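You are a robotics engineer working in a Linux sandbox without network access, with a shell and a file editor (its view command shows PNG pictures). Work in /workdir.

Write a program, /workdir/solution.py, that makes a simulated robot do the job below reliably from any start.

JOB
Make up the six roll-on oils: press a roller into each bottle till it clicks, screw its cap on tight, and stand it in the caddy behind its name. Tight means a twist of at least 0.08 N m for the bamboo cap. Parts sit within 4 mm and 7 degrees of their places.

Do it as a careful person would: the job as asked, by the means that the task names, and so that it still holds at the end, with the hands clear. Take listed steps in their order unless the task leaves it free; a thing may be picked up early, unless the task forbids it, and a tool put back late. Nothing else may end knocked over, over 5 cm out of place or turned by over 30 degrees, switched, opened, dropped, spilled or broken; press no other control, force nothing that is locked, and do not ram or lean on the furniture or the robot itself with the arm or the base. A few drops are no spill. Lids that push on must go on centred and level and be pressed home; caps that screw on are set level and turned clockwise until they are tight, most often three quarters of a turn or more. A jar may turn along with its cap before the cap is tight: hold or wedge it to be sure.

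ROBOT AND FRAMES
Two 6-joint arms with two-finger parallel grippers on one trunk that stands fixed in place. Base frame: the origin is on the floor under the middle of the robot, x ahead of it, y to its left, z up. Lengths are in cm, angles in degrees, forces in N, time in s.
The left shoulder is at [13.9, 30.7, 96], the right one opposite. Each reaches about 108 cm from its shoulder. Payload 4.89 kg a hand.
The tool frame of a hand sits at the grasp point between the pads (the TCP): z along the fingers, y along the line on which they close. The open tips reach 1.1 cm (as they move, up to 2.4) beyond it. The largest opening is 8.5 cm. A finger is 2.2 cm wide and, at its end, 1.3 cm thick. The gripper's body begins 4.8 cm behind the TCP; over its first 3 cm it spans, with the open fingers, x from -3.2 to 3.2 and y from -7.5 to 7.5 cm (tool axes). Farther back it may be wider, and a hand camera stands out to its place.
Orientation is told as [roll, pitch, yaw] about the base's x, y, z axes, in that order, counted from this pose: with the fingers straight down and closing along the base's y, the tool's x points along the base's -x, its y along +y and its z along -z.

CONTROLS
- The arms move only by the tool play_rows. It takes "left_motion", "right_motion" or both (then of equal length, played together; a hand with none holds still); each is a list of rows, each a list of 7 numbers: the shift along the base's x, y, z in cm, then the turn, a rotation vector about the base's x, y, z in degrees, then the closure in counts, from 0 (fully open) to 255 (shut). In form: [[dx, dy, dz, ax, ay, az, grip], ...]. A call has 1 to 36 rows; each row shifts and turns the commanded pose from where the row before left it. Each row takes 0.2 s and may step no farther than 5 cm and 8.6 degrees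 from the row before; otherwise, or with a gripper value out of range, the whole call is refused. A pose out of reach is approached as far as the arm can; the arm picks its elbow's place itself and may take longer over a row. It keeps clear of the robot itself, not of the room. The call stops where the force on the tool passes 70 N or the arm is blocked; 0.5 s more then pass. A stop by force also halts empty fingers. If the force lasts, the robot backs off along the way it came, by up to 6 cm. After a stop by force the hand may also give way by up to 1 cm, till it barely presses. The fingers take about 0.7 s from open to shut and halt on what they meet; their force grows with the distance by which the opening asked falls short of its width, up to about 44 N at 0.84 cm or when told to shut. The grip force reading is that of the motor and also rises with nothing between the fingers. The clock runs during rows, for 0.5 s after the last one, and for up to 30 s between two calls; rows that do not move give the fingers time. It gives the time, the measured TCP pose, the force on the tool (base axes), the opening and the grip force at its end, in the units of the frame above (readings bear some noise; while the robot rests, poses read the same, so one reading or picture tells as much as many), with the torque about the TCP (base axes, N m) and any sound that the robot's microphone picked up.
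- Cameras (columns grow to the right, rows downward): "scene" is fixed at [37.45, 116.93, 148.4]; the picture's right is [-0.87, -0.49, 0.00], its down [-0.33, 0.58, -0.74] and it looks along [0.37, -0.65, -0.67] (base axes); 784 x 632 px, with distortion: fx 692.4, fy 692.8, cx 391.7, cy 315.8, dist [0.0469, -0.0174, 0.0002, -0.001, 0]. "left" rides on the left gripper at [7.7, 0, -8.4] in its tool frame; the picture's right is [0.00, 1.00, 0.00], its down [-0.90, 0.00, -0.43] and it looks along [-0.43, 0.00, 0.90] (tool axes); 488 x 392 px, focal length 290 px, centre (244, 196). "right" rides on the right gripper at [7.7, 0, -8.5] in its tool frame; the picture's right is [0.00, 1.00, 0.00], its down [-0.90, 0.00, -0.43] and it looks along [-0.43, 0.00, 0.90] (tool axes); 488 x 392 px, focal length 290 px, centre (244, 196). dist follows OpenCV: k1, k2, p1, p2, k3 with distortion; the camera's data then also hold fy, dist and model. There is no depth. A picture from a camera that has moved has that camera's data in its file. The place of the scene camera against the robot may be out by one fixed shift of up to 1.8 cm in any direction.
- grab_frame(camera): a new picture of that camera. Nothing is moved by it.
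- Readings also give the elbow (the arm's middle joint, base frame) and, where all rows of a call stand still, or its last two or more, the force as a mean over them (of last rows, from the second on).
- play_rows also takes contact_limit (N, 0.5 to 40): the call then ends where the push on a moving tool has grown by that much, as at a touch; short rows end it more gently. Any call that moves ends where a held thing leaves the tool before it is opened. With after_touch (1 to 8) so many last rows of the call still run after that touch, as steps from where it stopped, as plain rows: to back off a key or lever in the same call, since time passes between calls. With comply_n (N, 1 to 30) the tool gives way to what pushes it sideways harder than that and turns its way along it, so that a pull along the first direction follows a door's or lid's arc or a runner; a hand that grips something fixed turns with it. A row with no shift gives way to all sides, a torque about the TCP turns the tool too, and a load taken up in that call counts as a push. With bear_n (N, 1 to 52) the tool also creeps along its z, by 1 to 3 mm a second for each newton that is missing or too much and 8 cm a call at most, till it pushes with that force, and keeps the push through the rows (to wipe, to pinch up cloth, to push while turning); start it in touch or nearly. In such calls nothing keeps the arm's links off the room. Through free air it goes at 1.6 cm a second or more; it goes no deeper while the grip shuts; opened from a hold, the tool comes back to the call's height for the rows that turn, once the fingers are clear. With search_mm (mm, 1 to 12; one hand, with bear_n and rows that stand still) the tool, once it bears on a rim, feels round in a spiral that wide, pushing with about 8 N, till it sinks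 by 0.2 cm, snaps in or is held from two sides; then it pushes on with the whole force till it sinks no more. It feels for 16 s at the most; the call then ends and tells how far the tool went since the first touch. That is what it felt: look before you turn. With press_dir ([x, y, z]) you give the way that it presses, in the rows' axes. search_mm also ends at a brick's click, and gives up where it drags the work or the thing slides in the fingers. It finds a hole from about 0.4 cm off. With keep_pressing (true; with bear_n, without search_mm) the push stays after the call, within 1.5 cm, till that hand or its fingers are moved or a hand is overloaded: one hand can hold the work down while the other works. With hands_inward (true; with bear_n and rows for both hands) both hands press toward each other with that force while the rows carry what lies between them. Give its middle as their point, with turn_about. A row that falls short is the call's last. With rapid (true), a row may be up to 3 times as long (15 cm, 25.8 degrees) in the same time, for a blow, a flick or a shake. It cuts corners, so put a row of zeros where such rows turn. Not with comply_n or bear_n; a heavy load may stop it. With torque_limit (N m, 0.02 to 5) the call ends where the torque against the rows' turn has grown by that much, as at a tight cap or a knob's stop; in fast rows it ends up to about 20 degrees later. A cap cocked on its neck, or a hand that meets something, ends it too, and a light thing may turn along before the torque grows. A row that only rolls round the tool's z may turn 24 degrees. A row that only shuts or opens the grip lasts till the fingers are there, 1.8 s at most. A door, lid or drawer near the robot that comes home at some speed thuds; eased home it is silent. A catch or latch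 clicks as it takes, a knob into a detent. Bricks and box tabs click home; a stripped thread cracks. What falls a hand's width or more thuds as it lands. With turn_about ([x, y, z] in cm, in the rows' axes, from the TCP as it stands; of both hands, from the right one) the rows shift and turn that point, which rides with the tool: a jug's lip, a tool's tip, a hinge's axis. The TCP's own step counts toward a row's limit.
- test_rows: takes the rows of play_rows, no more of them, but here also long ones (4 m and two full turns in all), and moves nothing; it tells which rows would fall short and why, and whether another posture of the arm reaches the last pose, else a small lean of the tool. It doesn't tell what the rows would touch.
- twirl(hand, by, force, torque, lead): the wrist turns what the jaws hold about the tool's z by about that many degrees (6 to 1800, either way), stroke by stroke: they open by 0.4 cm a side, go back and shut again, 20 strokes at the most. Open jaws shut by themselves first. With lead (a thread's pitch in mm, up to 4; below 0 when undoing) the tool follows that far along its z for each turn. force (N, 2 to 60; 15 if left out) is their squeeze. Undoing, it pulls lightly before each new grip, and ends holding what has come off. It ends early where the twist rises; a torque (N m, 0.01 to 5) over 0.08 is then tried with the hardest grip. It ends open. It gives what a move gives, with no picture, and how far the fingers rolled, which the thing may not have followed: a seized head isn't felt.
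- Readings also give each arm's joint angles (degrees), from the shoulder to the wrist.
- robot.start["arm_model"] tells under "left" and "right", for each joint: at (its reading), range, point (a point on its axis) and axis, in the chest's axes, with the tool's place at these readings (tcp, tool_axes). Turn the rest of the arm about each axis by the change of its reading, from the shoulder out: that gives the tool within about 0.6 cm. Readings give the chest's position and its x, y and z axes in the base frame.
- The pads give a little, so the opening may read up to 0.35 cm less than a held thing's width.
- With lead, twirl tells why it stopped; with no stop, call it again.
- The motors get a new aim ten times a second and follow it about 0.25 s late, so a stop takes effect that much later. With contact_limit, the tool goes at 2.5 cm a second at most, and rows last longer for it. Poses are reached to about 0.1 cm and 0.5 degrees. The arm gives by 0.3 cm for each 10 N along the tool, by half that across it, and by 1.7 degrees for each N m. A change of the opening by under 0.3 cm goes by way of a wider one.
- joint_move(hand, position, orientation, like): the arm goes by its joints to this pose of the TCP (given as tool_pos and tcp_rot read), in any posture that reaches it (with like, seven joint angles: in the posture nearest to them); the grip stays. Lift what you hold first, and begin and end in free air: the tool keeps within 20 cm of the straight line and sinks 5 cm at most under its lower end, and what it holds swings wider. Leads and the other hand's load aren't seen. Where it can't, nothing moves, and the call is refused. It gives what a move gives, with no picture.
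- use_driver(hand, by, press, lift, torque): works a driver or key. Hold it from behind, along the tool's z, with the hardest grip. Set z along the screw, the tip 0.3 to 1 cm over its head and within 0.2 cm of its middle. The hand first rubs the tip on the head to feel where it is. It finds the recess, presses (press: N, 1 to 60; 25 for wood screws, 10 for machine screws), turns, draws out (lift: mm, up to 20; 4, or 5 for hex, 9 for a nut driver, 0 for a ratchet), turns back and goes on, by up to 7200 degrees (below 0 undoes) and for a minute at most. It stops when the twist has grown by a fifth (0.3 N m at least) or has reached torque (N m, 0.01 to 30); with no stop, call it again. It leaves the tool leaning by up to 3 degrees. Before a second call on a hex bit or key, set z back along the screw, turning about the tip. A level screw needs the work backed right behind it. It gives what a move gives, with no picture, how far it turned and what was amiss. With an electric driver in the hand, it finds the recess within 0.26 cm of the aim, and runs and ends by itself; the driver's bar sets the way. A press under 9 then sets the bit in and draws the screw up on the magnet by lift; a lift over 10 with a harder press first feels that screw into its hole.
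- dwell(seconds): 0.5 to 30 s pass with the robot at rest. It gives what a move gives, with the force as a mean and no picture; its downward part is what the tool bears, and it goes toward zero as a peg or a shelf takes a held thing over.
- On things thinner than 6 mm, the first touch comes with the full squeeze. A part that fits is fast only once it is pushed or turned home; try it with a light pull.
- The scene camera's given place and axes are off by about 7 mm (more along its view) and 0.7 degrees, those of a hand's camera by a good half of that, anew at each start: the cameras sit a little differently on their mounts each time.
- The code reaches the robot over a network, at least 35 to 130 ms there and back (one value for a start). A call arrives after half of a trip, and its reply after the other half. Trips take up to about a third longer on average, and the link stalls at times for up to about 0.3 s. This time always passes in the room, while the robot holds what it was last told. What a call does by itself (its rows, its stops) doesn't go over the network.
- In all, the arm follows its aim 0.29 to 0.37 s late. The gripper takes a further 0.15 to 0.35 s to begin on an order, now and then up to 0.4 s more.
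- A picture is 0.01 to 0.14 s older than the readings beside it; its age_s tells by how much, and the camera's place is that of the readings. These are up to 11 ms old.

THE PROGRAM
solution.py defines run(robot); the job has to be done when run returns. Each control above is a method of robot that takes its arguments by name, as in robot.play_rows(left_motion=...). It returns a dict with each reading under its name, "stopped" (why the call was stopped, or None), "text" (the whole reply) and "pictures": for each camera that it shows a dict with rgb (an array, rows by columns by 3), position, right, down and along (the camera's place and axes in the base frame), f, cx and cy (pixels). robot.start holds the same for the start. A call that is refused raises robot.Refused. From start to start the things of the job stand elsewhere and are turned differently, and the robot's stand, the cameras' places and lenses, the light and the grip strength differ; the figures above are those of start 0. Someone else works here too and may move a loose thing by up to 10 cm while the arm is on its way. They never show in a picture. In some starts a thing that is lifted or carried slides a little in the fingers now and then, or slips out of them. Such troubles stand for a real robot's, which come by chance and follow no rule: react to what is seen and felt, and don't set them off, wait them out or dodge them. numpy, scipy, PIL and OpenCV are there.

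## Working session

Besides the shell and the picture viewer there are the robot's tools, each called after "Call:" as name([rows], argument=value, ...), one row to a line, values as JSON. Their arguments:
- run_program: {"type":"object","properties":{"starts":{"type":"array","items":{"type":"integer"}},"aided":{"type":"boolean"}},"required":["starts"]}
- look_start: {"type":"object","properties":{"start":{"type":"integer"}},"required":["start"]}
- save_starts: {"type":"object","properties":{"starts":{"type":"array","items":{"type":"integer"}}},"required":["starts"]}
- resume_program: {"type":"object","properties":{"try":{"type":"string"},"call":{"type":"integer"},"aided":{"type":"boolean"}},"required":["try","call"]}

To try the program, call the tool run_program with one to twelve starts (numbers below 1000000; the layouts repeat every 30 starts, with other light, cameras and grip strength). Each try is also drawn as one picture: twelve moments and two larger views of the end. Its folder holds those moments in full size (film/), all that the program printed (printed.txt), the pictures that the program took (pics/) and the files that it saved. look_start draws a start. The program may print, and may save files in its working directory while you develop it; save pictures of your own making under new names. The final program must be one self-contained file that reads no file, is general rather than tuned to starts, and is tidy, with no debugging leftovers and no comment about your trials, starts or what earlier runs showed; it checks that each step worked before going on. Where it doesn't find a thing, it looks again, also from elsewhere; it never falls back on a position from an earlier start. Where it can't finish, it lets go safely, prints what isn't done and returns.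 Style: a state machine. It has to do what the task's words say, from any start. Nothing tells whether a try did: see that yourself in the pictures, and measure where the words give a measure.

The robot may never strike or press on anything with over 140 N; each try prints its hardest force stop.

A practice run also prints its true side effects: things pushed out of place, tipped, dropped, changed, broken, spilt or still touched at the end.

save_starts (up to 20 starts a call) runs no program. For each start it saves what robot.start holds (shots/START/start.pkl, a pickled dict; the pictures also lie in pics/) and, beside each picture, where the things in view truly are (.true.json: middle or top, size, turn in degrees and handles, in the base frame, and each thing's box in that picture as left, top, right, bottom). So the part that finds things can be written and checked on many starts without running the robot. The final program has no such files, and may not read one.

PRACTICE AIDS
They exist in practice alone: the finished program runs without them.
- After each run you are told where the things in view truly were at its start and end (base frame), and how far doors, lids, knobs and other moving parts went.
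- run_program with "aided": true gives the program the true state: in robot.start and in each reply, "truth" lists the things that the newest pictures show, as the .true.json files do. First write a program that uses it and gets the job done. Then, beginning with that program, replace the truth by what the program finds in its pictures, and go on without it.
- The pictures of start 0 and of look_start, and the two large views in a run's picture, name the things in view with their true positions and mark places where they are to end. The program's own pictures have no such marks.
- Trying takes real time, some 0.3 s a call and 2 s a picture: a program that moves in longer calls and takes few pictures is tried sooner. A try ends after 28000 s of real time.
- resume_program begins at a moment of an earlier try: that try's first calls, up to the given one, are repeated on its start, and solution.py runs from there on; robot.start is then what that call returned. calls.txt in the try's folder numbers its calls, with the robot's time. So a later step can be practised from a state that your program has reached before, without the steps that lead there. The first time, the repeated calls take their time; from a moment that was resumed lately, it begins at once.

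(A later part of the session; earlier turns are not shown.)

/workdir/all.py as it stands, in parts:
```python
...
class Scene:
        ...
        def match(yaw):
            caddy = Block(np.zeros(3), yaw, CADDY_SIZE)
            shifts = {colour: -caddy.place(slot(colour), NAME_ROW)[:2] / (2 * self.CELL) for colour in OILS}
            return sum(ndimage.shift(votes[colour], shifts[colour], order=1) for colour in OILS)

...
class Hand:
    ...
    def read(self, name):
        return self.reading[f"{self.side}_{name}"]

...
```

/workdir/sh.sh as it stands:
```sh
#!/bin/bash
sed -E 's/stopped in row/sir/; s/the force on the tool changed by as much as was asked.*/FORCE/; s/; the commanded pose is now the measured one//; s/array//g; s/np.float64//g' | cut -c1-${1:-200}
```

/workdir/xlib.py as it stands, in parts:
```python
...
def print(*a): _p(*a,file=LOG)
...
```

Call:
run_program(starts=[151,181,218,150,153,155,156,159,161,162], aided=true)

```text
start 151: the program ran to its end; ended at 2724 s after 1163 calls; force stops 0; side effects: none; picture: runs/026_start151/film.png
truly, at the start (base frame, cm): walnut oil caddy middle [93.2, 49.8, 75.6], turned -89.0 degrees; red roll-on bottle middle [83.0, 38.3, 77.7], turned -101.0 degrees; orange roll-on bottle middle [75.3, 69.3, 77.7], turned -91.0 degrees; yellow roll-on bottle middle [76.4, 43.0, 77.7], turned 74.0 degrees; green roll-on bottle middle [75.5, 35.8, 77.7], turned -84.0 degrees; blue roll-on bottle middle [73.6, 49.6, 77.7], turned -78.0 degrees; purple roll-on bottle middle [72.1, 56.0, 77.7], turned -49.0 degrees; roller insert middle [91.7, 71.8, 75.1], turned -22.0 degrees; bamboo cap middle [70.0, 39.4, 75.6], turned -72.0 degrees; roller insert middle [68.3, 60.4, 75.1],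 turned -44.0 degrees; bamboo cap middle [68.7, 29.7, 75.6], turned -54.0 degrees; roller insert middle [81.1, 51.2, 75.1], turned 96.0 degrees; bamboo cap middle [74.7, 13.1, 75.6], turned 104.0 degrees; roller insert middle [66.1, 87.7, 75.1], turned 47.0 degrees; bamboo cap middle [77.8, 30.3, 75.6], turned -63.0 degrees; roller insert middle [87.5, 74.2, 75.1], turned -26.0 degrees
truly, at the end (base frame, cm): walnut oil caddy middle [93.2, 49.8, 75.6], turned -89.0 degrees; red roll-on bottle middle [94.3, 63.8, 78.7], turned 1.0 degrees; orange roll-on bottle middle [94.3, 58.3, 78.7], turned -64.0 degrees; yellow roll-on bottle middle [94.4, 52.7, 78.7], turned -88.0 degrees; green roll-on bottle middle [94.4, 47.0, 78.7], turned -109.0 degrees; blue roll-on bottle middle [94.5, 41.4, 78.7], turned -86.0 degrees; purple roll-on bottle middle [94.6, 35.9, 78.7], turned -65.0 degrees; bamboo cap middle [94.6, 35.9, 82.9], turned 52.0 degrees; bamboo cap middle [94.4, 52.7, 82.8], turned 81.0 degrees; bamboo cap middle [94.5, 41.4, 82.8], turned -125.0 degrees; bamboo cap middle [94.3, 58.3, 82.9], turned 118.0 degrees; bamboo cap middle [94.3, 63.8, 82.8], turned 109.0 degrees; bamboo cap middle [94.4, 47.0, 82.8], turned 21.0 degrees; tall bamboo frame middle [84.2, -18.0, 75.5], turned 180.0 degrees; roller holder middle [75.5, 80.5, 74.9], turned -90.0 degrees
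STOW: the oil is no longer in the fingers.
CLAMP: the bottle is no longer in the fingers.
PRESS_ROLLER: the roller is no longer in the fingers.
CLAMP: the bottle is no longer in the fingers.
PRESS_ROLLER: the left fingers didn't close on the roller.
PRESS_ROLLER: the roller is no longer in the fingers.
6 of 6 oils are made up and stand in the caddy.

start 181: the program ran to its end; ended at 2533 s after 1089 calls; force stops 0; side effects: none; picture: runs/026_start181/film.png
truly, at the start (base frame, cm): walnut oil caddy middle [93.2, 49.8, 75.6], turned -89.0 degrees; red roll-on bottle middle [83.0, 38.3, 77.7], turned -101.0 degrees; orange roll-on bottle middle [75.3, 69.3, 77.7], turned -91.0 degrees; yellow roll-on bottle middle [76.4, 43.0, 77.7], turned 74.0 degrees; green roll-on bottle middle [75.5, 35.8, 77.7], turned -84.0 degrees; blue roll-on bottle middle [73.6, 49.6, 77.7], turned -78.0 degrees; purple roll-on bottle middle [72.1, 56.0, 77.7], turned -49.0 degrees; roller insert middle [91.7, 71.8, 75.1], turned -22.0 degrees; bamboo cap middle [70.0, 39.4, 75.6], turned -72.0 degrees; roller insert middle [68.3, 60.4, 75.1], turned -44.0 degrees; bamboo cap middle [68.7, 29.7, 75.6], turned -54.0 degrees; roller insert middle [81.1, 51.2, 75.1], turned 96.0 degrees; bamboo cap middle [74.7, 13.1, 75.6], turned 104.0 degrees; roller insert middle [66.1, 87.7, 75.1], turned 47.0 degrees; bamboo cap middle [77.8, 30.3, 75.6], turned -63.0 degrees; roller insert middle [87.5, 74.2, 75.1], turned -26.0 degrees
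truly, at the end (base frame, cm): walnut oil caddy middle [93.2, 49.8, 75.6], turned -89.0 degrees; red roll-on bottle middle [94.2, 63.8, 78.7], turned -69.0 degrees; orange roll-on bottle middle [94.3, 58.3, 78.7], turned -50.0 degrees; yellow roll-on bottle middle [94.4, 52.7, 78.7], turned -33.0 degrees; green roll-on bottle middle [94.3, 47.0, 78.7], turned -87.0 degrees; blue roll-on bottle middle [94.4, 41.4, 78.7], turned -86.0 degrees; purple roll-on bottle middle [94.5, 35.9, 78.7], turned -20.0 degrees; bamboo cap middle [94.4, 41.4, 82.8], turned -170.0 degrees; bamboo cap middle [94.5, 35.9, 82.8], turned -70.0 degrees; bamboo cap middle [94.3, 47.0, 82.8], turned -109.0 degrees; bamboo cap middle [94.4, 52.7, 82.8], turned 57.0 degrees; bamboo cap middle [94.2, 63.8, 82.8], turned 37.0 degrees; bamboo cap middle [94.3, 58.3, 82.8], turned 69.0 degrees; tall bamboo frame middle [84.2, -18.0, 75.5], turned 180.0 degrees; roller holder middle [75.5, 80.5, 74.9], turned -90.0 degrees
STOW: the oil is no longer in the fingers.
PRESS_ROLLER: the roller is no longer in the fingers.
TIDY: the left fingers didn't close on the roller.
PRESS_ROLLER: the roller is no longer in the fingers.
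6 of 6 oils are made up and stand in the caddy.

start 218: the program ran to its end; ended at 2167 s after 915 calls; force stops 0; side effects: none; picture: runs/026_start218/film.png
truly, at the start (base frame, cm): walnut oil caddy middle [91.6, 51.0, 75.6], turned -92.0 degrees; red roll-on bottle middle [77.6, 47.9, 77.7], turned 98.0 degrees; orange roll-on bottle middle [73.5, 61.1, 77.7], turned -126.0 degrees; yellow roll-on bottle middle [74.8, 41.5, 77.7], turned -55.0 degrees; green roll-on bottle middle [63.4, 47.6, 77.7], turned -65.0 degrees; blue roll-on bottle middle [72.9, 53.0, 77.7], turned -122.0 degrees; purple roll-on bottle middle [81.3, 53.6, 77.7], turned -105.0 degrees; roller insert middle [77.0, 70.3, 75.1], turned 99.0 degrees; bamboo cap middle [64.2, 37.6, 75.6], turned -138.0 degrees; roller insert middle [68.5, 62.7, 75.1], turned -138.0 degrees; bamboo cap middle [63.3, 27.3, 75.6], turned -98.0 degrees; roller insert middle [80.9, 70.7, 75.1], turned -119.0 degrees; bamboo cap middle [85.8, 30.1, 75.6], turned -111.0 degrees; roller insert middle [82.2, 62.3, 75.1], turned -3.0 degrees; bamboo cap middle [82.3, 39.0, 75.6], turned 180.0 degrees; roller insert middle [62.7, 84.2, 75.1], turned 83.0 degrees
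truly, at the end (base frame, cm): walnut oil caddy middle [91.6, 51.0, 75.6], turned -92.0 degrees; red roll-on bottle middle [93.2, 65.0, 78.7], turned -139.0 degrees; orange roll-on bottle middle [93.1, 59.5, 78.7], turned -134.0 degrees; yellow roll-on bottle middle [92.9, 53.7, 78.7], turned -64.0 degrees; green roll-on bottle middle [92.8, 48.3, 78.7], turned -19.0 degrees; blue roll-on bottle middle [92.6, 42.6, 78.7], turned -110.0 degrees; purple roll-on bottle middle [92.4, 37.0, 78.7], turned 80.0 degrees; bamboo cap middle [93.2, 65.0, 82.8], turned -10.0 degrees; bamboo cap middle [92.8, 48.3, 82.8], turned 36.0 degrees; bamboo cap middle [92.4, 37.0, 82.8], turned 137.0 degrees; bamboo cap middle [93.1, 59.5, 82.8], turned -89.0 degrees; bamboo cap middle [92.9, 53.7, 82.8], turned 89.0 degrees; bamboo cap middle [92.6, 42.6, 82.8], turned 26.0 degrees; tall bamboo frame middle [84.2, -18.0, 75.5], turned 180.0 degrees; roller holder middle [75.5, 80.5, 74.9], turned -90.0 degrees
STOW: the oil is no longer in the fingers.
PRESS_ROLLER: the roller is no longer in the fingers.
CLAMP: the bottle is no longer in the fingers.
6 of 6 oils are made up and stand in the caddy.

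start 150: the program ran to its end; ended at 2360 s after 1053 calls; force stops 0; side effects: none; picture: runs/026_start150/film.png
truly, at the start (base frame, cm): walnut oil caddy middle [91.2, 49.1, 75.6], turned -76.0 degrees; red roll-on bottle middle [77.2, 55.4, 77.7], turned -46.0 degrees; orange roll-on bottle middle [65.9, 48.5, 77.7], turned 58.0 degrees; yellow roll-on bottle middle [73.1, 47.9, 77.7], turned 28.0 degrees; green roll-on bottle middle [79.8, 41.8, 77.7], turned 107.0 degrees; blue roll-on bottle middle [66.8, 57.6, 77.7], turned -114.0 degrees; purple roll-on bottle middle [75.2, 60.9, 77.7], turned -91.0 degrees; roller insert middle [63.6, 73.8, 75.1], turned -122.0 degrees; bamboo cap middle [72.9, 29.1, 75.6], turned -96.0 degrees; roller insert middle [80.1, 60.6, 75.1], turned 129.0 degrees; bamboo cap middle [67.0, 30.8, 75.6], turned -120.0 degrees; roller insert middle [92.6, 73.6, 75.1], turned 145.0 degrees; bamboo cap middle [73.8, 13.0, 75.6], turned -70.0 degrees; roller insert middle [92.8, 77.1, 75.1], turned -95.0 degrees; bamboo cap middle [67.6, 43.1, 75.6], turned -103.0 degrees; roller insert middle [83.2, 97.0, 75.1], turned 85.0 degrees
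truly, at the end (base frame, cm): walnut oil caddy middle [91.1, 49.1, 75.6], turned -76.0 degrees; red roll-on bottle middle [88.9, 63.0, 78.7], turned -78.0 degrees; orange roll-on bottle middle [90.3, 57.6, 78.7], turned 98.0 degrees; yellow roll-on bottle middle [91.6, 52.1, 78.7], turned 63.0 degrees; green roll-on bottle middle [93.0, 46.7, 78.7], turned 107.0 degrees; blue roll-on bottle middle [94.4, 41.1, 78.7], turned 169.0 degrees; purple roll-on bottle middle [95.6, 35.8, 78.7], turned 116.0 degrees; bamboo cap middle [88.9, 63.0, 82.8], turned -5.0 degrees; bamboo cap middle [95.6, 35.8, 82.8], turned -44.0 degrees; bamboo cap middle [90.3, 57.6, 82.8], turned 75.0 degrees; bamboo cap middle [94.4, 41.1, 82.8], turned -14.0 degrees; bamboo cap middle [91.6, 52.1, 82.8], turned 16.0 degrees; bamboo cap middle [93.0, 46.7, 82.8], turned -15.0 degrees; tall bamboo frame middle [84.2, -18.0, 75.5], turned 180.0 degrees; roller holder middle [75.5, 80.5, 74.9], turned -90.0 degrees
CLAMP: the bottle is no longer in the fingers.
PRESS_ROLLER: the left fingers didn't close on the roller.
PRESS_ROLLER: the roller is no longer in the fingers.
STOW: the oil drags.
STOW: the oil is no longer in the fingers.
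6 of 6 oils are made up and stand in the caddy.

start 153: the program ran to its end; ended at 2299 s after 989 calls; force stops 0; side effects: none; picture: runs/026_start153/film.png
truly, at the start (base frame, cm): walnut oil caddy middle [87.1, 50.1, 75.6], turned -90.0 degrees; red roll-on bottle middle [78.5, 52.6, 77.7], turned -69.0 degrees; orange roll-on bottle middle [71.0, 61.9, 77.7], turned -126.0 degrees; yellow roll-on bottle middle [79.3, 41.2, 77.7], turned 106.0 degrees; green roll-on bottle middle [73.1, 43.2, 77.7], turned -120.0 degrees; blue roll-on bottle middle [66.7, 47.2, 77.7], turned -133.0 degrees; purple roll-on bottle middle [86.0, 71.3, 77.7], turned -17.0 degrees; roller insert middle [73.9, 56.9, 75.1], turned -123.0 degrees; bamboo cap middle [68.5, 30.3, 75.6], turned -25.0 degrees; roller insert middle [95.2, 52.7, 75.1], turned -177.0 degrees; bamboo cap middle [85.5, 18.3, 75.6], turned 175.0 degrees; roller insert middle [66.6, 73.0, 75.1], turned -103.0 degrees; bamboo cap middle [71.8, 15.7, 75.6], turned -79.0 degrees; roller insert middle [97.4, 73.5, 75.1], turned 63.0 degrees; bamboo cap middle [77.3, 30.8, 75.6], turned -114.0 degrees; roller insert middle [71.5, 51.5, 75.1], turned -13.0 degrees
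truly, at the end (base frame, cm): walnut oil caddy middle [86.9, 50.1, 75.6], turned -89.0 degrees; red roll-on bottle middle [88.1, 64.2, 78.7], turned -96.0 degrees; orange roll-on bottle middle [88.0, 58.5, 78.7], turned -95.0 degrees; yellow roll-on bottle middle [88.2, 53.0, 78.7], turned 60.0 degrees; green roll-on bottle middle [88.2, 47.4, 78.7], turned -85.0 degrees; blue roll-on bottle middle [88.3, 41.8, 78.7], turned -88.0 degrees; purple roll-on bottle middle [88.3, 36.2, 78.7], turned -145.0 degrees; bamboo cap middle [88.2, 47.4, 82.8], turned 101.0 degrees; bamboo cap middle [88.1, 64.2, 82.8], turned -78.0 degrees; bamboo cap middle [88.0, 58.5, 82.8], turned 72.0 degrees; bamboo cap middle [88.3, 36.2, 82.8], turned 11.0 degrees; bamboo cap middle [88.3, 41.8, 82.8], turned 38.0 degrees; bamboo cap middle [88.2, 53.0, 82.8], turned -13.0 degrees; clay saucer middle [67.0, -26.0, 74.6], turned -90.0 degrees; clay saucer middle [67.0, -35.0, 74.6], turned -90.0 degrees; tall bamboo frame middle [84.2, -18.0, 75.5], turned 180.0 degrees
PRESS_ROLLER: the roller is no longer in the fingers.
PRESS_ROLLER: the left fingers didn't close on the roller.
PRESS_ROLLER: the roller is no longer in the fingers.
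STOW: the oil is no longer in the fingers.
6 of 6 oils are made up and stand in the caddy.

start 155: the program ran to its end; ended at 2100 s after 911 calls; force stops 0; side effects: none; picture: runs/026_start155/film.png
truly, at the start (base frame, cm): walnut oil caddy middle [91.2, 52.3, 75.6], turned -80.0 degrees; red roll-on bottle middle [76.4, 53.9, 77.7], turned -161.0 degrees; orange roll-on bottle middle [64.7, 52.9, 77.7], turned -103.0 degrees; yellow roll-on bottle middle [74.4, 42.6, 77.7], turned -52.0 degrees; green roll-on bottle middle [63.9, 48.0, 77.7], turned -71.0 degrees; blue roll-on bottle middle [70.7, 57.4, 77.7], turned -98.0 degrees; purple roll-on bottle middle [77.7, 59.5, 77.7], turned -103.0 degrees; roller insert middle [63.6, 61.4, 75.1], turned -174.0 degrees; bamboo cap middle [67.9, 41.7, 75.6], turned -105.0 degrees; roller insert middle [74.2, 95.5, 75.1], turned -43.0 degrees; bamboo cap middle [71.3, 24.2, 75.6], turned -94.0 degrees; roller insert middle [63.3, 73.9, 75.1], turned -34.0 degrees; bamboo cap middle [85.3, 12.6, 75.6], turned -57.0 degrees; roller insert middle [82.6, 92.6, 75.1], turned -8.0 degrees; bamboo cap middle [75.8, 36.0, 75.6], turned -146.0 degrees; roller insert middle [77.8, 71.3, 76.1], turned 95.0 degrees
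truly, at the end (base frame, cm): walnut oil caddy middle [91.2, 52.3, 75.6], turned -80.0 degrees; red roll-on bottle middle [89.9, 66.3, 78.7], turned -146.0 degrees; orange roll-on bottle middle [90.9, 60.7, 78.7], turned -72.0 degrees; yellow roll-on bottle middle [91.9, 55.2, 78.7], turned -51.0 degrees; green roll-on bottle middle [92.9, 49.7, 78.7], turned -7.0 degrees; blue roll-on bottle middle [93.8, 44.3, 78.7], turned -115.0 degrees; purple roll-on bottle middle [94.8, 38.7, 78.7], turned -169.0 degrees; bamboo cap middle [92.9, 49.7, 82.8], turned 78.0 degrees; bamboo cap middle [91.9, 55.2, 82.8], turned -8.0 degrees; bamboo cap middle [90.9, 60.7, 82.8], turned 108.0 degrees; bamboo cap middle [93.8, 44.3, 82.9], turned 167.0 degrees; bamboo cap middle [94.8, 38.7, 82.8], turned -89.0 degrees; bamboo cap middle [89.9, 66.3, 82.8], turned -57.0 degrees; roller holder middle [76.1, 76.1, 74.9], turned -100.0 degrees; tall bamboo frame middle [84.2, -18.0, 75.5], turned 180.0 degrees
STOW: the oil is no longer in the fingers.
PRESS_ROLLER: the roller is no longer in the fingers.
6 of 6 oils are made up and stand in the caddy.

start 156: the program ran to its end; ended at 2669 s after 1130 calls; force stops 0; side effects: none; picture: runs/026_start156/film.png
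truly, at the start (base frame, cm): walnut oil caddy middle [90.8, 51.4, 75.6], turned -80.0 degrees; red roll-on bottle middle [75.9, 46.5, 77.7], turned -78.0 degrees; orange roll-on bottle middle [69.9, 65.6, 77.7], turned 32.0 degrees; yellow roll-on bottle middle [77.4, 36.8, 77.7], turned -37.0 degrees; green roll-on bottle middle [70.4, 37.9, 77.7], turned -110.0 degrees; blue roll-on bottle middle [68.7, 46.8, 77.7], turned -116.0 degrees; purple roll-on bottle middle [80.6, 51.6, 77.7], turned -68.0 degrees; roller insert middle [90.1, 75.5, 75.1], turned -153.0 degrees; bamboo cap middle [69.5, 33.0, 75.6], turned -102.0 degrees; roller insert middle [80.5, 62.4, 75.1], turned -139.0 degrees; bamboo cap middle [65.3, 27.2, 75.6], turned -98.0 degrees; roller insert middle [76.2, 92.9, 75.1], turned -145.0 degrees; bamboo cap middle [83.6, 20.0, 75.6], turned -24.0 degrees; roller insert middle [73.9, 50.5, 75.1], turned -14.0 degrees; bamboo cap middle [83.2, 26.3, 75.6], turned -74.0 degrees; roller insert middle [74.5, 62.1, 75.1], turned 39.0 degrees
truly, at the end (base frame, cm): walnut oil caddy middle [90.8, 51.4, 75.6], turned -80.0 degrees; red roll-on bottle middle [89.7, 65.5, 78.7], turned -63.0 degrees; orange roll-on bottle middle [90.6, 60.0, 78.7], turned 77.0 degrees; yellow roll-on bottle middle [91.6, 54.4, 78.7], turned -146.0 degrees; green roll-on bottle middle [92.4, 49.0, 78.7], turned -69.0 degrees; blue roll-on bottle middle [93.5, 43.4, 78.7], turned -116.0 degrees; purple roll-on bottle middle [94.5, 37.8, 78.7], turned -83.0 degrees; bamboo cap middle [93.5, 43.4, 82.8], turned 75.0 degrees; bamboo cap middle [94.5, 37.8, 82.9], turned -22.0 degrees; bamboo cap middle [91.6, 54.4, 82.8], turned 67.0 degrees; bamboo cap middle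 [89.7, 65.5, 82.8], turned 45.0 degrees; bamboo cap middle [92.4, 49.0, 82.8], turned 82.0 degrees; bamboo cap middle [90.6, 60.0, 82.8], turned 73.0 degrees; tall bamboo frame middle [84.2, -18.0, 75.5], turned 180.0 degrees; roller holder middle [75.5, 80.5, 74.9], turned -90.0 degrees
PRESS_ROLLER: the roller is no longer in the fingers.
TIDY: the roller is no longer in the fingers.
PRESS_ROLLER: the left fingers didn't close on the roller.
STOW: the oil is no longer in the fingers.
PRESS_ROLLER: the roller is no longer in the fingers.
6 of 6 oils are made up and stand in the caddy.

start 159: the program ran to its end; ended at 2193 s after 940 calls; force stops 0; side effects: none; picture: runs/026_start159/film.png
truly, at the start (base frame, cm): walnut oil caddy middle [91.6, 54.9, 75.6], turned -90.0 degrees; red roll-on bottle middle [80.0, 49.3, 77.7], turned -75.0 degrees; orange roll-on bottle middle [67.3, 60.1, 77.7], turned -92.0 degrees; yellow roll-on bottle middle [81.8, 39.9, 77.7], turned -83.0 degrees; green roll-on bottle middle [63.2, 52.8, 77.7], turned -111.0 degrees; blue roll-on bottle middle [68.5, 54.0, 77.7], turned -92.0 degrees; purple roll-on bottle middle [78.5, 53.7, 77.7], turned -92.0 degrees; roller insert middle [84.5, 51.4, 75.1], turned -62.0 degrees; bamboo cap middle [72.4, 39.3, 75.6], turned -65.0 degrees; roller insert middle [83.3, 44.5, 75.1], turned -161.0 degrees; bamboo cap middle [71.1, 26.5, 75.6], turned -67.0 degrees; roller insert middle [80.8, 62.8, 75.1], turned 77.0 degrees; bamboo cap middle [71.9, 15.4, 75.6], turned -124.0 degrees; roller insert middle [77.3, 62.9, 75.1], turned 35.0 degrees; bamboo cap middle [84.3, 32.9, 75.6], turned -112.0 degrees; roller insert middle [71.6, 69.6, 75.1], turned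 -131.0 degrees
truly, at the end (base frame, cm): walnut oil caddy middle [91.6, 54.8, 75.6], turned -90.0 degrees; red roll-on bottle middle [92.7, 68.8, 78.7], turned -134.0 degrees; orange roll-on bottle middle [92.7, 63.3, 78.7], turned -49.0 degrees; yellow roll-on bottle middle [92.7, 57.6, 78.7], turned 157.0 degrees; green roll-on bottle middle [92.7, 52.0, 78.7], turned -84.0 degrees; blue roll-on bottle middle [92.8, 46.4, 78.7], turned -1.0 degrees; purple roll-on bottle middle [92.9, 40.8, 78.7], turned -83.0 degrees; bamboo cap middle [92.9, 40.8, 82.8], turned 51.0 degrees; bamboo cap middle [92.8, 46.4, 82.8], turned 54.0 degrees; bamboo cap middle [92.7, 63.3, 82.8], turned 39.0 degrees; bamboo cap middle [92.7, 68.8, 82.8], turned -8.0 degrees; bamboo cap middle [92.7, 57.6, 82.8], turned 3.0 degrees; bamboo cap middle [92.7, 52.0, 82.8], turned 39.0 degrees; clay saucer middle [67.0, -26.0, 74.6], turned -90.0 degrees; clay saucer middle [67.0, -35.0, 74.6], turned -90.0 degrees; tall bamboo frame middle [84.2, -18.0, 75.5], turned 180.0 degrees
PRESS_ROLLER: the roller is no longer in the fingers.
PRESS_ROLLER: the left fingers didn't close on the roller.
STOW: the oil is no longer in the fingers.
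6 of 6 oils are made up and stand in the caddy.

start 161: the program ran to its end; ended at 2096 s after 907 calls; force stops 0; side effects: none; picture: runs/026_start161/film.png
truly, at the start (base frame, cm): walnut oil caddy middle [94.4, 50.4, 75.6], turned -88.0 degrees; red roll-on bottle middle [81.1, 55.8, 77.7], turned -62.0 degrees; orange roll-on bottle middle [70.0, 62.8, 77.7], turned -150.0 degrees; yellow roll-on bottle middle [76.1, 44.6, 77.7], turned 170.0 degrees; green roll-on bottle middle [68.9, 41.0, 77.7], turned -51.0 degrees; blue roll-on bottle middle [74.7, 49.9, 77.7], turned -118.0 degrees; purple roll-on bottle middle [76.5, 63.2, 77.7], turned -77.0 degrees; roller insert middle [80.6, 68.5, 75.1], turned 41.0 degrees; bamboo cap middle [83.9, 35.5, 75.6], turned -91.0 degrees; roller insert middle [66.8, 52.8, 75.1], turned -42.0 degrees; bamboo cap middle [72.5, 30.5, 75.6], turned -66.0 degrees; roller insert middle [64.6, 96.0, 75.1], turned -107.0 degrees; bamboo cap middle [85.9, 10.1, 75.6], turned 10.0 degrees; roller insert middle [70.2, 67.8, 75.1], turned -14.0 degrees; bamboo cap middle [91.2, 27.4, 75.6], turned -68.0 degrees; roller insert middle [81.1, 92.5, 75.1], turned -108.0 degrees
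truly, at the end (base frame, cm): walnut oil caddy middle [94.4, 50.4, 75.6], turned -88.0 degrees; red roll-on bottle middle [95.1, 64.5, 78.7], turned -84.0 degrees; orange roll-on bottle middle [95.3, 58.9, 78.7], turned -114.0 degrees; yellow roll-on bottle middle [95.5, 53.3, 78.7], turned 92.0 degrees; green roll-on bottle middle [95.7, 47.7, 78.7], turned -5.0 degrees; blue roll-on bottle middle [95.9, 42.1, 78.7], turned 178.0 degrees; purple roll-on bottle middle [96.1, 36.5, 78.7], turned -99.0 degrees; bamboo cap middle [96.1, 36.5, 82.8], turned 6.0 degrees; bamboo cap middle [95.3, 58.9, 82.8], turned 30.0 degrees; bamboo cap middle [95.7, 47.7, 82.8], turned 161.0 degrees; bamboo cap middle [95.1, 64.5, 82.8], turned 60.0 degrees; bamboo cap middle [95.5, 53.3, 82.8], turned 2.0 degrees; bamboo cap middle [95.9, 42.1, 82.8], turned 7.0 degrees; tall bamboo frame middle [84.2, -18.0, 75.5], turned 180.0 degrees; roller holder middle [75.5, 80.5, 74.9], turned -90.0 degrees
STOW: the oil is no longer in the fingers.
CLAMP: the bottle is no longer in the fingers.
PRESS_ROLLER: the roller is no longer in the fingers.
6 of 6 oils are made up and stand in the caddy.

start 162: the program ran to its end; ended at 2339 s after 1033 calls; force stops 0; side effects: none; picture: runs/026_start162/film.png
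truly, at the start (base frame, cm): walnut oil caddy middle [90.5, 48.4, 75.6], turned -93.0 degrees; red roll-on bottle middle [81.0, 51.1, 77.7], turned -53.0 degrees; orange roll-on bottle middle [64.6, 50.2, 77.7], turned -81.0 degrees; yellow roll-on bottle middle [79.9, 42.5, 77.7], turned -90.0 degrees; green roll-on bottle middle [69.4, 43.7, 77.7], turned -52.0 degrees; blue roll-on bottle middle [75.3, 55.9, 77.7], turned -75.0 degrees; purple roll-on bottle middle [81.3, 60.1, 77.7], turned 22.0 degrees; roller insert middle [90.8, 71.0, 75.1], turned 118.0 degrees; bamboo cap middle [64.3, 36.3, 75.6], turned -85.0 degrees; roller insert middle [64.7, 55.9, 75.1], turned 20.0 degrees; bamboo cap middle [85.0, 22.5, 75.6], turned -61.0 degrees; roller insert middle [91.8, 97.5, 75.1], turned -133.0 degrees; bamboo cap middle [69.5, 21.5, 75.6], turned 61.0 degrees; roller insert middle [70.8, 58.1, 75.1], turned -82.0 degrees; bamboo cap middle [81.3, 31.7, 75.6], turned -99.0 degrees; roller insert middle [68.1, 69.2, 75.1], turned 97.0 degrees
truly, at the end (base frame, cm): walnut oil caddy middle [90.5, 48.4, 75.6], turned -94.0 degrees; red roll-on bottle middle [102.5, 63.5, 75.3], turned -178.0 degrees; orange roll-on bottle middle [92.2, 56.6, 78.7], turned -37.0 degrees; yellow roll-on bottle middle [91.9, 51.1, 78.7], turned -151.0 degrees; green roll-on bottle middle [91.5, 45.5, 78.7], turned 6.0 degrees; blue roll-on bottle middle [91.3, 40.0, 78.7], turned -88.0 degrees; purple roll-on bottle middle [90.8, 34.4, 78.7], turned -9.0 degrees; bamboo cap middle [92.2, 56.6, 82.8], turned 33.0 degrees; bamboo cap middle [90.8, 34.4, 82.8], turned 12.0 degrees; bamboo cap middle [91.5, 45.5, 82.8], turned 165.0 degrees; bamboo cap middle [102.7,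 59.3, 75.3], turned -178.0 degrees; bamboo cap middle [91.9, 51.1, 82.8], turned 165.0 degrees; bamboo cap middle [91.3, 40.0, 82.8], turned 36.0 degrees; tall bamboo frame middle [84.2, -18.0, 75.5], turned 180.0 degrees; roller holder middle [75.5, 80.5, 74.9], turned -90.0 degrees
STOW: the oil is no longer in the fingers.
SEAT_CAP: the left fingers didn't close on the cap.
PRESS_ROLLER: the roller is no longer in the fingers.
Not done for the red oil: caddy.
5 of 6 oils are made up and stand in the caddy.
```

```bash
cd /workdir; grep -c 'out of reach' runs/026*/log.txt; grep -E '^(==|!!|SCENE|FOUND|STAGED|FEEL)' runs/026_start162/log.txt | ./sh.sh 330 | grep -A14 'STAGED DROP oil' ; grep -E '^(==|!!|SCENE|FOUND|STAGED|FEEL)' runs/026_start162/log.txt | ./sh.sh 330 | tail -22
```

```text
runs/026_start150/log.txt:0
runs/026_start151/log.txt:0
runs/026_start153/log.txt:0
runs/026_start155/log.txt:0
runs/026_start156/log.txt:0
runs/026_start159/log.txt:0
runs/026_start161/log.txt:0
runs/026_start162/log.txt:0
runs/026_start181/log.txt:0
runs/026_start218/log.txt:0
STAGED DROP oil red (3, 162) 7 [86.51 55.81 90.32] [92.61 62.34 89.59]
!! MISHAP stow Mishap('the oil is no longer in the fingers')
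== recover call 154 None ('cap', '', ([81.27, 31.7 , 75.51]))
== survey call 157 None None
SCENE [5, 5, 5, 0] table 73.958 edge 59.5 mount [-0.08  0.42  0.5  -0.21 -0.08  0.45] Block(top=([90.48, 48.42, 77.16]), yaw=(266.6225), size=(35.0, 8.0, 3.2)) stowed [] fallen [] cpu 5.347
== survey call 186 None None
SCENE [5, 5, 5, 0] table 73.958 edge 59.75 mount [-0.08  0.42  0.5  -0.21 -0.08  0.45] Block(top=([90.52, 48.43, 77.16]), yaw=(266.45), size=(35.0, 8.0, 3.2)) stowed [] fallen [] cpu 4.738
== survey call 214 None None
SCENE [5, 5, 5, 0] table 73.958 edge 59.5 mount [-0.08  0.42  0.5  -0.21 -0.08  0.45] Block(top=([90.49, 48.42, 77.16]), yaw=(266.6225), size=(35.0, 8.0, 3.2)) stowed [] fallen [] cpu 5.372
== inspect call 242 None ('bottle', 'purple', ([81.33, 60.05, 77.66]))
FOUND ('bottle', 'purple', ([81.35, 60.03, 77.66]), 0, ('purple', 'err', ([ 0.05, -0.07, -0.04]), 'tilt', 0)) cpu 0.923
== clamp call 248 None ('bottle', 'purple', ([81.35, 60.03, 77.66]))
FEEL bottle 0.0 xy [-0.02 -0.  ] lean 0 click True
== inspect call 267 purple ('roller', '', ([70.75, 58.08, 75.08]))
FOUND ('roller', '', ([70.75, 58.05, 75.08]), 0, ('roller', 'err', ([-0.05, -0.05, -0.02]), 'tilt', 0)) cpu 0.535
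FOUND ('cap', '', ([69.48, 21.52, 75.51]), 0, ('bamboo', 'err', ([-0.02,  0.02, -0.09]), 'tilt', 0)) cpu 1.301
== seat_cap call 872 green ('cap', '', ([69.48, 21.52, 75.51]))
FEEL cap -0.02 xy [-0.03 -0.03] lean 0 click True
== screw_cap call 883 green ('cap', '', ([69.48, 21.52, 75.51]))
== stow call 901 green ('cap', '', ([69.48, 21.52, 75.51]))
FEEL oil -0.03 xy [-0.07 -0.11] lean 0 click True
== inspect call 922 None ('bottle', 'orange', ([64.6 , 50.18, 77.66]))
FOUND ('bottle', 'orange', ([64.57, 50.17, 77.66]), 0, ('orange', 'err', ([-0.03, -0.03, -0.04]), 'tilt', 0)) cpu 0.561
== clamp call 929 None ('bottle', 'orange', ([64.57, 50.17, 77.66]))
FEEL bottle -0.01 xy [-0.01 -0.01] lean 0 click True
== inspect call 949 orange ('roller', '', ([91.8 , 97.45, 75.08]))
FOUND ('roller', '', ([91.77, 97.5 , 75.08]), 0, ('roller', 'err', ([-0.03,  0.  , -0.02]), 'tilt', 0)) cpu 0.715
== press_roller call 956 orange ('roller', '', ([91.77, 97.5 , 75.08]))
FEEL roller 0.0 xy [0. 0.] lean 30 click True
== inspect call 967 orange ('cap', '', ([86.53, 14.3 , 75.51]))
FOUND ('cap', '', ([86.55, 14.3 , 75.51]), 0, ('bamboo', 'err', ([-0.05,  0.  , -0.09]), 'tilt', 0)) cpu 1.186
== seat_cap call 974 orange ('cap', '', ([86.55, 14.3 , 75.51]))
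FEEL cap -0.04 xy [0.04 0.05] lean 0 click True
== screw_cap call 985 orange ('cap', '', ([86.55, 14.3 , 75.51]))
== stow call 1008 orange ('cap', '', ([86.55, 14.3 , 75.51]))
FEEL oil 1.87 xy [0.07 0.07] lean 0 click True
== finish call 1029 None ('cap', '', ([86.55, 14.3 , 75.51]))
```

```bash
cd /workdir && for s in 151 181 150 153 156 159 162; do echo "--- $s"; grep -B7 -A40 "didn't close on the" runs/026_start$s/log.txt | grep -E "FOUND|MISHAP|SCENE|contact_limit|#[0-9]+ t[0-9.]+ l 1r.* w 0" | ./sh.sh 250 | head -6; done
```

```text
--- 151
FOUND ('roller', '', ([65.72, 83.08, 75.09]), 0, ('roller', 'err', ([-28.58,  19.28,  -7.61]), 'tilt', 0)) cpu 0.552
  #910 t2157.2 l 10r [65.79, 82.98, 77.44] [0.3, -0.2, 45.1] F [0.0, 0.1, 0.0] Tz -0.02 w 2.79 0.1 {'contact_limit': 4} 
  #912 t2159.6 l 1r [65.69, 83.08, 77.44] [0.3, -0.2, 45.1] F [0.0, 0.0, 0.0] Tz 0.0 w 0.0 17.9  
!! MISHAP press_roller Mishap("the left fingers didn't close on the roller")
SCENE [1, 1, 1, 0] table 73.968 edge 59.5 mount [0.11 0.28 0.06 0.1  0.1  0.31] Block(top=([93.2 , 49.87, 77.17]), yaw=(270.69), size=(35.0, 8.0, 3.2)) stowed ['red', 'orange', 'green', 'blue', 'purple'] fallen [] cpu 3.843
FOUND ('bottle', 'yellow', ([64.  , 19.  , 77.67]), 0, ('yellow', 'err', ([ 0.  ,  0.  , -0.03]), 'tilt', 0)) cpu 0.523
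--- 181
FOUND ('roller', '', ([80.33, 58.4 , 74.74]), 90, ('roller', 'err', ([ 0.03,  0.1 , -0.06]), 'tilt', 90)) cpu 0.804
  #296 t658.0 l 21r [80.42, 56.98, 76.67] [-0.2, -35.1, 98.4] F [0.6, 0.8, -0.6] Tz 0.0 w 2.79 0.1 {'contact_limit': 4} 
  #298 t660.5 l 1r [80.56, 56.96, 76.78] [-0.2, -35.1, 98.4] F [0.4, -0.4, -1.4] Tz 0.01 w 0.0 16.3  
!! MISHAP tidy Mishap("the left fingers didn't close on the roller")
SCENE [5, 5, 5, 0] table 73.988 edge 59.5 mount [-0.14 -0.15  0.22 -0.03  0.23 -0.27] Block(top=([93.1 , 49.87, 77.19]), yaw=(270.51750000000004), size=(35.0, 8.0, 3.2)) stowed ['red'] fallen [Part(kind='roller', middle=([79.37, 49.27, 74.74]), axis=
FOUND ('roller', '', ([79.35, 49.3 , 74.74]), 90, ('roller', 'err', ([-0.05,  0.  , -0.06]), 'tilt', 90)) cpu 0.833
--- 150
FOUND ('roller', '', ([80.15, 60.65, 75.08]), 0, ('roller', 'err', ([ 0.05,  0.05, -0.02]), 'tilt', 0)) cpu 0.568
  #137 t296.1 l 12r [80.13, 60.63, 77.52] [0.0, 0.0, 30.0] F [0.3, -0.9, 0.2] Tz -0.02 w 2.78 0.0 {'contact_limit': 4} 
  #138 t297.4 l 1r [80.13, 60.63, 77.52] [0.0, 0.0, 30.0] F [-0.1, 0.8, -0.3] Tz -0.03 w 0.0 35.7  
!! MISHAP press_roller Mishap("the left fingers didn't close on the roller")
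SCENE [6, 6, 6, 0] table 73.958 edge 59.5 mount [-0.35 -0.32  0.6  -0.43 -0.36  0.37] Block(top=([91.19, 49.19, 77.16]), yaw=(283.895), size=(35.0, 8.0, 3.2)) stowed [] fallen [] cpu 4.185
FOUND ('bottle', 'purple', ([64.1 , 34.  , 77.66]), 0, ('purple', 'err', ([ 0.  ,  0.1 , -0.04]), 'tilt', 0)) cpu 0.588
--- 153
FOUND ('roller', '', ([97.55, 73.58, 75.09]), 0, ('roller', 'err', ([ 0.15,  0.08, -0.01]), 'tilt', 0)) cpu 0.734
  #174 t397.2 l 10r [96.9, 73.23, 77.29] [-0.3, -19.8, 30.2] F [-0.1, -0.4, -0.3] Tz -0.03 w 2.78 0.1 {'contact_limit': 4} 
  #175 t398.5 l 1r [96.9, 73.23, 77.29] [-0.3, -19.8, 30.2] F [0.1, 0.0, -0.1] Tz -0.03 w 0.01 31.9  
!! MISHAP press_roller Mishap("the left fingers didn't close on the roller")
SCENE [6, 6, 6, 0] table 73.968 edge 59.5 mount [-0.06  0.16  0.5   0.07  0.28  0.37] Block(top=([87.14, 50.2 , 77.17]), yaw=(270.15749999999997), size=(35.0, 8.0, 3.2)) stowed [] fallen [] cpu 3.979
FOUND ('bottle', 'yellow', ([64.05, 12.03, 77.67]), 0, ('yellow', 'err', ([ 0.05,  0.03, -0.03]), 'tilt', 0)) cpu 0.536
--- 156
  #490 t1169.2 l 10r [74.09, 52.07, 77.59] [-0.1, 0.0, 15.0] F [-0.1, 0.4, -0.3] Tz -0.04 w 2.76 0.1 {'contact_limit': 4} 
  #493 t1173.3 l 1r [74.08, 52.11, 77.42] [-0.1, 0.0, 15.0] F [0.0, 0.9, -0.2] Tz 0.02 w 0.0 35.5  
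!! MISHAP press_roller Mishap("the left fingers didn't close on the roller")
SCENE [4, 4, 4, 0] table 73.968 edge 59.5 mount [ 0.21 -0.19 -0.72  0.36  0.39 -0.55] Block(top=([90.76, 51.5 , 77.17]), yaw=(279.7475), size=(35.0, 8.0, 3.2)) stowed ['red', 'purple'] fallen [] cpu 5.21
FOUND ('bottle', 'yellow', ([63.88, 34.15, 77.67]), 0, ('yellow', 'err', ([-0.12,  0.05, -0.03]), 'tilt', 0)) cpu 0.538
  #536 t1260.1 l 16r [63.87, 34.13, 79.81] [0.1, 0.2, 0.2] F [0.0, -0.2, 0.7] Tz 0.0 w 3.96 0.0 {'contact_limit': 4} 
--- 159
  #315 t741.0 l 10r [80.87, 62.72, 77.52] [-0.1, 0.2, 15.2] F [0.0, -0.3, -0.7] Tz 0.0 w 2.87 0.1 {'contact_limit': 4} 
  #319 t745.6 l 1r [80.79, 62.79, 77.44] [-0.1, 0.2, 15.2] F [-0.1, -0.3, 0.4] Tz 0.02 w 0.0 25.0  
!! MISHAP press_roller Mishap("the left fingers didn't close on the roller")
  #320 t746.9 l 1r [80.79, 62.79, 77.44] [-0.1, 0.2, 15.2] F [0.5, 0.4, 0.5] Tz -0.03 w 0.99 0.2  
SCENE [5, 5, 5, 0] table 73.968 edge 59.5 mount [-0.07 -0.22 -0.75 -0.05  0.48 -0.17] Block(top=([91.53, 54.89, 77.17]), yaw=(270.40749999999997), size=(35.0, 8.0, 3.2)) stowed ['red'] fallen [] cpu 4.057
FOUND ('bottle', 'yellow', ([63.9 , 34.95, 77.67]), 0, ('yellow', 'err', ([-0.1 , -0.05, -0.03]), 'tilt', 0)) cpu 0.692
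--- 162
FOUND ('cap', '', ([78.07, 17.93, 75.51]), 0, ('bamboo', 'err', ([-0.03, -0.07, -0.09]), 'tilt', 0)) cpu 0.773
  #398 t887.6 l 11r [78.12, 17.97, 77.72] [-0.2, 0.1, -15.0] F [0.2, -0.4, -0.8] Tz 0.03 w 3.89 0.0 {'contact_limit': 4} 
  #399 t889.1 l 1r [78.13, 18.0, 77.74] [0.0, 0.1, -15.0] F [0.3, 0.2, 0.3] Tz 0.01 w 0.0 24.8  
!! MISHAP seat_cap Mishap("the left fingers didn't close on the cap")
  #400 t890.3 l 1r [78.13, 18.0, 77.74] [0.0, 0.1, -15.0] F [-0.5, 0.0, 0.3] Tz 0.02 w 0.99 0.1  
SCENE [3, 4, 4, 0] table 73.958 edge 59.5 mount [-0.08  0.42  0.5  -0.21 -0.08  0.45] Block(top=([90.47, 48.43, 77.16]), yaw=(266.62249999999995), size=(35.0, 8.0, 3.2)) stowed ['purple'] fallen [] cpu 6.681
```

View /workdir/runs/026_start162/film.png

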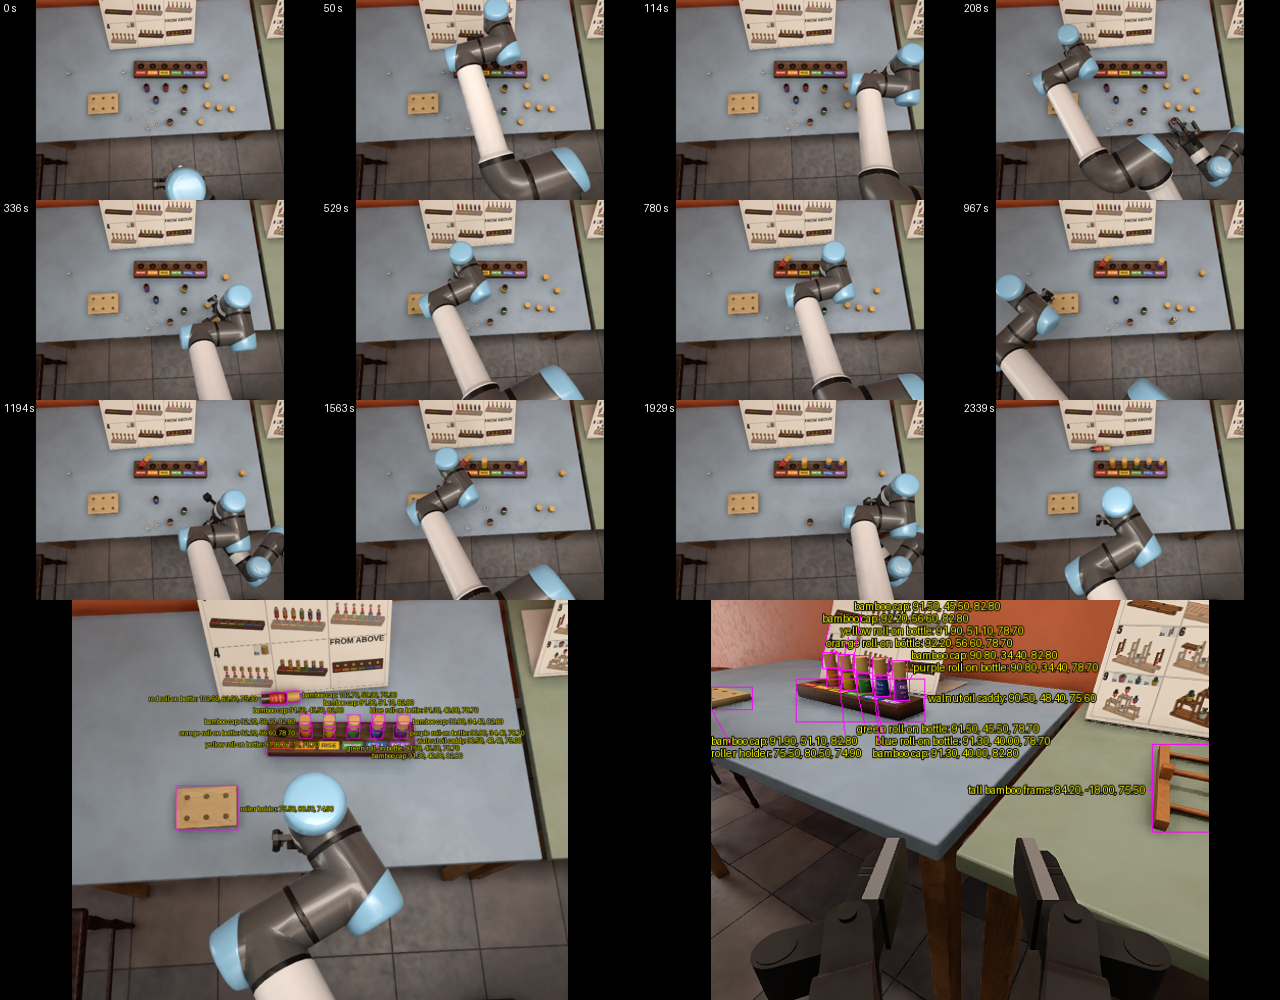

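```bash
cd /workdir && cat t8.py | head -40; cat > _q.py <<'EOF'
import glob,re,collections
out=[]; lifts=collections.Counter()
for f in sorted(glob.glob('runs/0[12][0-9]_*/log.txt')):
    if int(f[5:8])<13: continue
    L=open(f).read().split('\n'); st=None; staged=False; t0=None
    for i,l in enumerate(L):
        if l.startswith('=='): st=l.split()[1]; staged=False; t0=None; p0=None
        if l.startswith('STAGED'): staged=True
        m=re.match(r'  #\d+ t([\d.]+) l (\d+)r (\[.*?\]).* w ([\d.]+) ([\d.]+)',l)
        if m:
            t,w,g=float(m[1]),float(m[4]),float(m[5]); last=(t,m[3],m[2])
            if t0 is None and g>10 and w>1 and st in('clamp','stow','press_roller','seat_cap','tidy'): t0=t; p0=m[3]; lifts[st]+=1; n=0
            elif t0: n+=1
        if 'MISHAP' in l and ('no longer' in l or 'left the tool' in l or 'drags' in l) and not staged and t0: out.append((st,round(last[0]-t0,1),n,p0,last[1],l[-45:],f[5:18]))
for o in sorted(out): print(*o)
print(lifts)
EOF
python _q.py
```

```text
from load import *
# re-detect the first survey with and without any_capped; compare counts
for d in sorted(glob.glob('runs/014_*'))[int(sys.argv[1])::2]:
    if not os.path.exists(d+'/recs.pkl'): continue
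    R=recs.load(d); R=[r for r in R if r['tag']=='survey']
    groups=[R[i:i+14] for i in range(0,len(R),14)]
    m,F=S.calibrate([r['pic'] for r in groups[0]])
    for gi in (0,-1):
      G=groups[gi]
      for capped in (False,True):
        sc=S.Scene(); sc.find_table(F); sc.find_card(F); V=[view(r,m,sc.table) for r in G]; ok=sc.find_fixtures(V)
        sc.stowed=[c for c in S.OILS if S.shows_cap(sc.in_hole(c),V)] if gi else []
        t0=time.time(); sc.detect(V,True,capped)
        print(d,len(G),gi,capped,ok,len(sc.stowed),[sum(p.kind==k for p in sc.parts) for k in S.SHAPES],round(time.time()-t0,1),[p for p in sc.parts if not p.upright or (gi and p)],flush=True)
clamp 2.0 1 [64.62, 50.19, 80.85] [70.97, 44.2, 89.16] hap('the bottle is no longer in the fingers') 014_start12/l
clamp 2.0 1 [71.77, 58.29, 79.76] [71.49, 50.1, 88.12] hap('the bottle is no longer in the fingers') 025_start169/
clamp 2.0 1 [74.82, 58.4, 80.84] [72.93, 51.8, 89.89] hap('the bottle is no longer in the fingers') 014_start14/l
clamp 2.1 1 [81.28, 65.07, 79.71] [78.53, 56.92, 88.95] hap('the bottle is no longer in the fingers') 019_start73/l
clamp 2.2 1 [76.45, 43.08, 79.86] [73.44, 37.53, 89.94] hap('the bottle is no longer in the fingers') 026_start151/
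clamp 2.5 1 [77.99, 63.96, 80.99] [71.58, 43.74, 89.35] Mishap('the oil is no longer in the fingers') 020_start102/
clamp 2.6 1 [76.02, 56.06, 80.97] [71.43, 35.0, 90.66] Mishap('the oil is no longer in the fingers') 022_start109/
clamp 2.8 1 [63.69, 12.04, 79.84] [65.58, 13.12, 81.36] !! MISHAP clamp Mishap('the bottle drags') 020_start97/l
press_roller 2.6 1 [77.0, 70.3, 77.53] [71.37, 49.52, 87.26] hap('the roller is no longer in the fingers') 024_start158/
press_roller 2.7 1 [90.89, 96.97, 77.15] [85.46, 82.78, 86.11] hap('the roller is no longer in the fingers') 019_start72/l
press_roller 3.6 1 [82.01, 90.81, 77.57] [72.21, 55.04, 86.13] hap('the roller is no longer in the fingers') 017_start19/l
press_roller 4.0 1 [84.13, 80.19, 77.59] [71.45, 41.44, 87.27] hap('the roller is no longer in the fingers') 022_start106/
press_roller 4.5 2 [64.38, 51.85, 77.51] [71.5, 37.99, 86.14] hap('the roller is no longer in the fingers') 016_start32/l
press_roller 7.1 2 [66.58, 72.98, 77.48] [71.6, 52.53, 85.98] hap('the roller is no longer in the fingers') 020_start93/l
press_roller 8.8 2 [64.65, 82.63, 77.52] [71.33, 75.73, 85.82] hap('the roller is no longer in the fingers') 024_start163/
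press_roller 9.5 2 [63.82, 89.2, 77.49] [71.48, 41.27, 86.13] hap('the roller is no longer in the fingers') 026_start151/
press_roller 10.4 2 [63.23, 72.52, 77.54] [71.42, 21.93, 85.99] hap('the roller is no longer in the fingers') 020_start97/l
stow 2.1 1 [63.76, 14.0, 84.01] [71.12, 19.86, 92.45] Mishap('the oil is no longer in the fingers') 014_start12/l
stow 2.1 1 [63.76, 24.17, 83.98] [71.44, 31.73, 92.99] Mishap('the oil is no longer in the fingers') 014_start19/l
stow 2.6 1 [63.99, 12.11, 80.94] [65.66, 13.02, 82.52] !! MISHAP stow Mishap('the oil drags') 020_start98/l
stow 3.3 1 [64.04, 34.07, 81.05] [67.93, 33.08, 82.63] !! MISHAP stow Mishap('the oil drags') 026_start150/
stow 3.8 1 [63.87, 15.23, 80.97] [68.31, 16.4, 82.46] !! MISHAP stow Mishap('the oil drags') 020_start101/
stow 4.5 1 [63.97, 12.4, 80.9] [69.2, 15.47, 82.5] !! MISHAP stow Mishap('the oil drags') 019_start75/l
stow 4.6 1 [64.17, 23.91, 81.06] [70.65, 23.84, 82.55] !! MISHAP stow Mishap('the oil drags') 020_start102/
stow 4.8 1 [64.11, 34.85, 80.91] [70.98, 33.0, 82.47] !! MISHAP stow Mishap('the oil drags') 024_start163/
stow 4.9 1 [63.9, 26.07, 79.74] [71.19, 24.08, 80.8] !! MISHAP stow Mishap('the bottle drags') 017_start46/l
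stow 5.1 1 [64.01, 24.06, 80.99] [71.75, 21.94, 82.66] !! MISHAP stow Mishap('the oil drags') 022_start134/
stow 5.2 1 [64.02, 20.0, 81.01] [71.65, 17.99, 81.94] !! MISHAP stow Mishap('the oil drags') 017_start30/l
tidy 4.6 1 [79.34, 39.31, 76.79] [77.28, 45.97, 85.35] hap('the roller is no longer in the fingers') 026_start156/
Counter({'clamp': 757, 'stow': 599, 'press_roller': 594, 'seat_cap': 569, 'tidy': 412})
```

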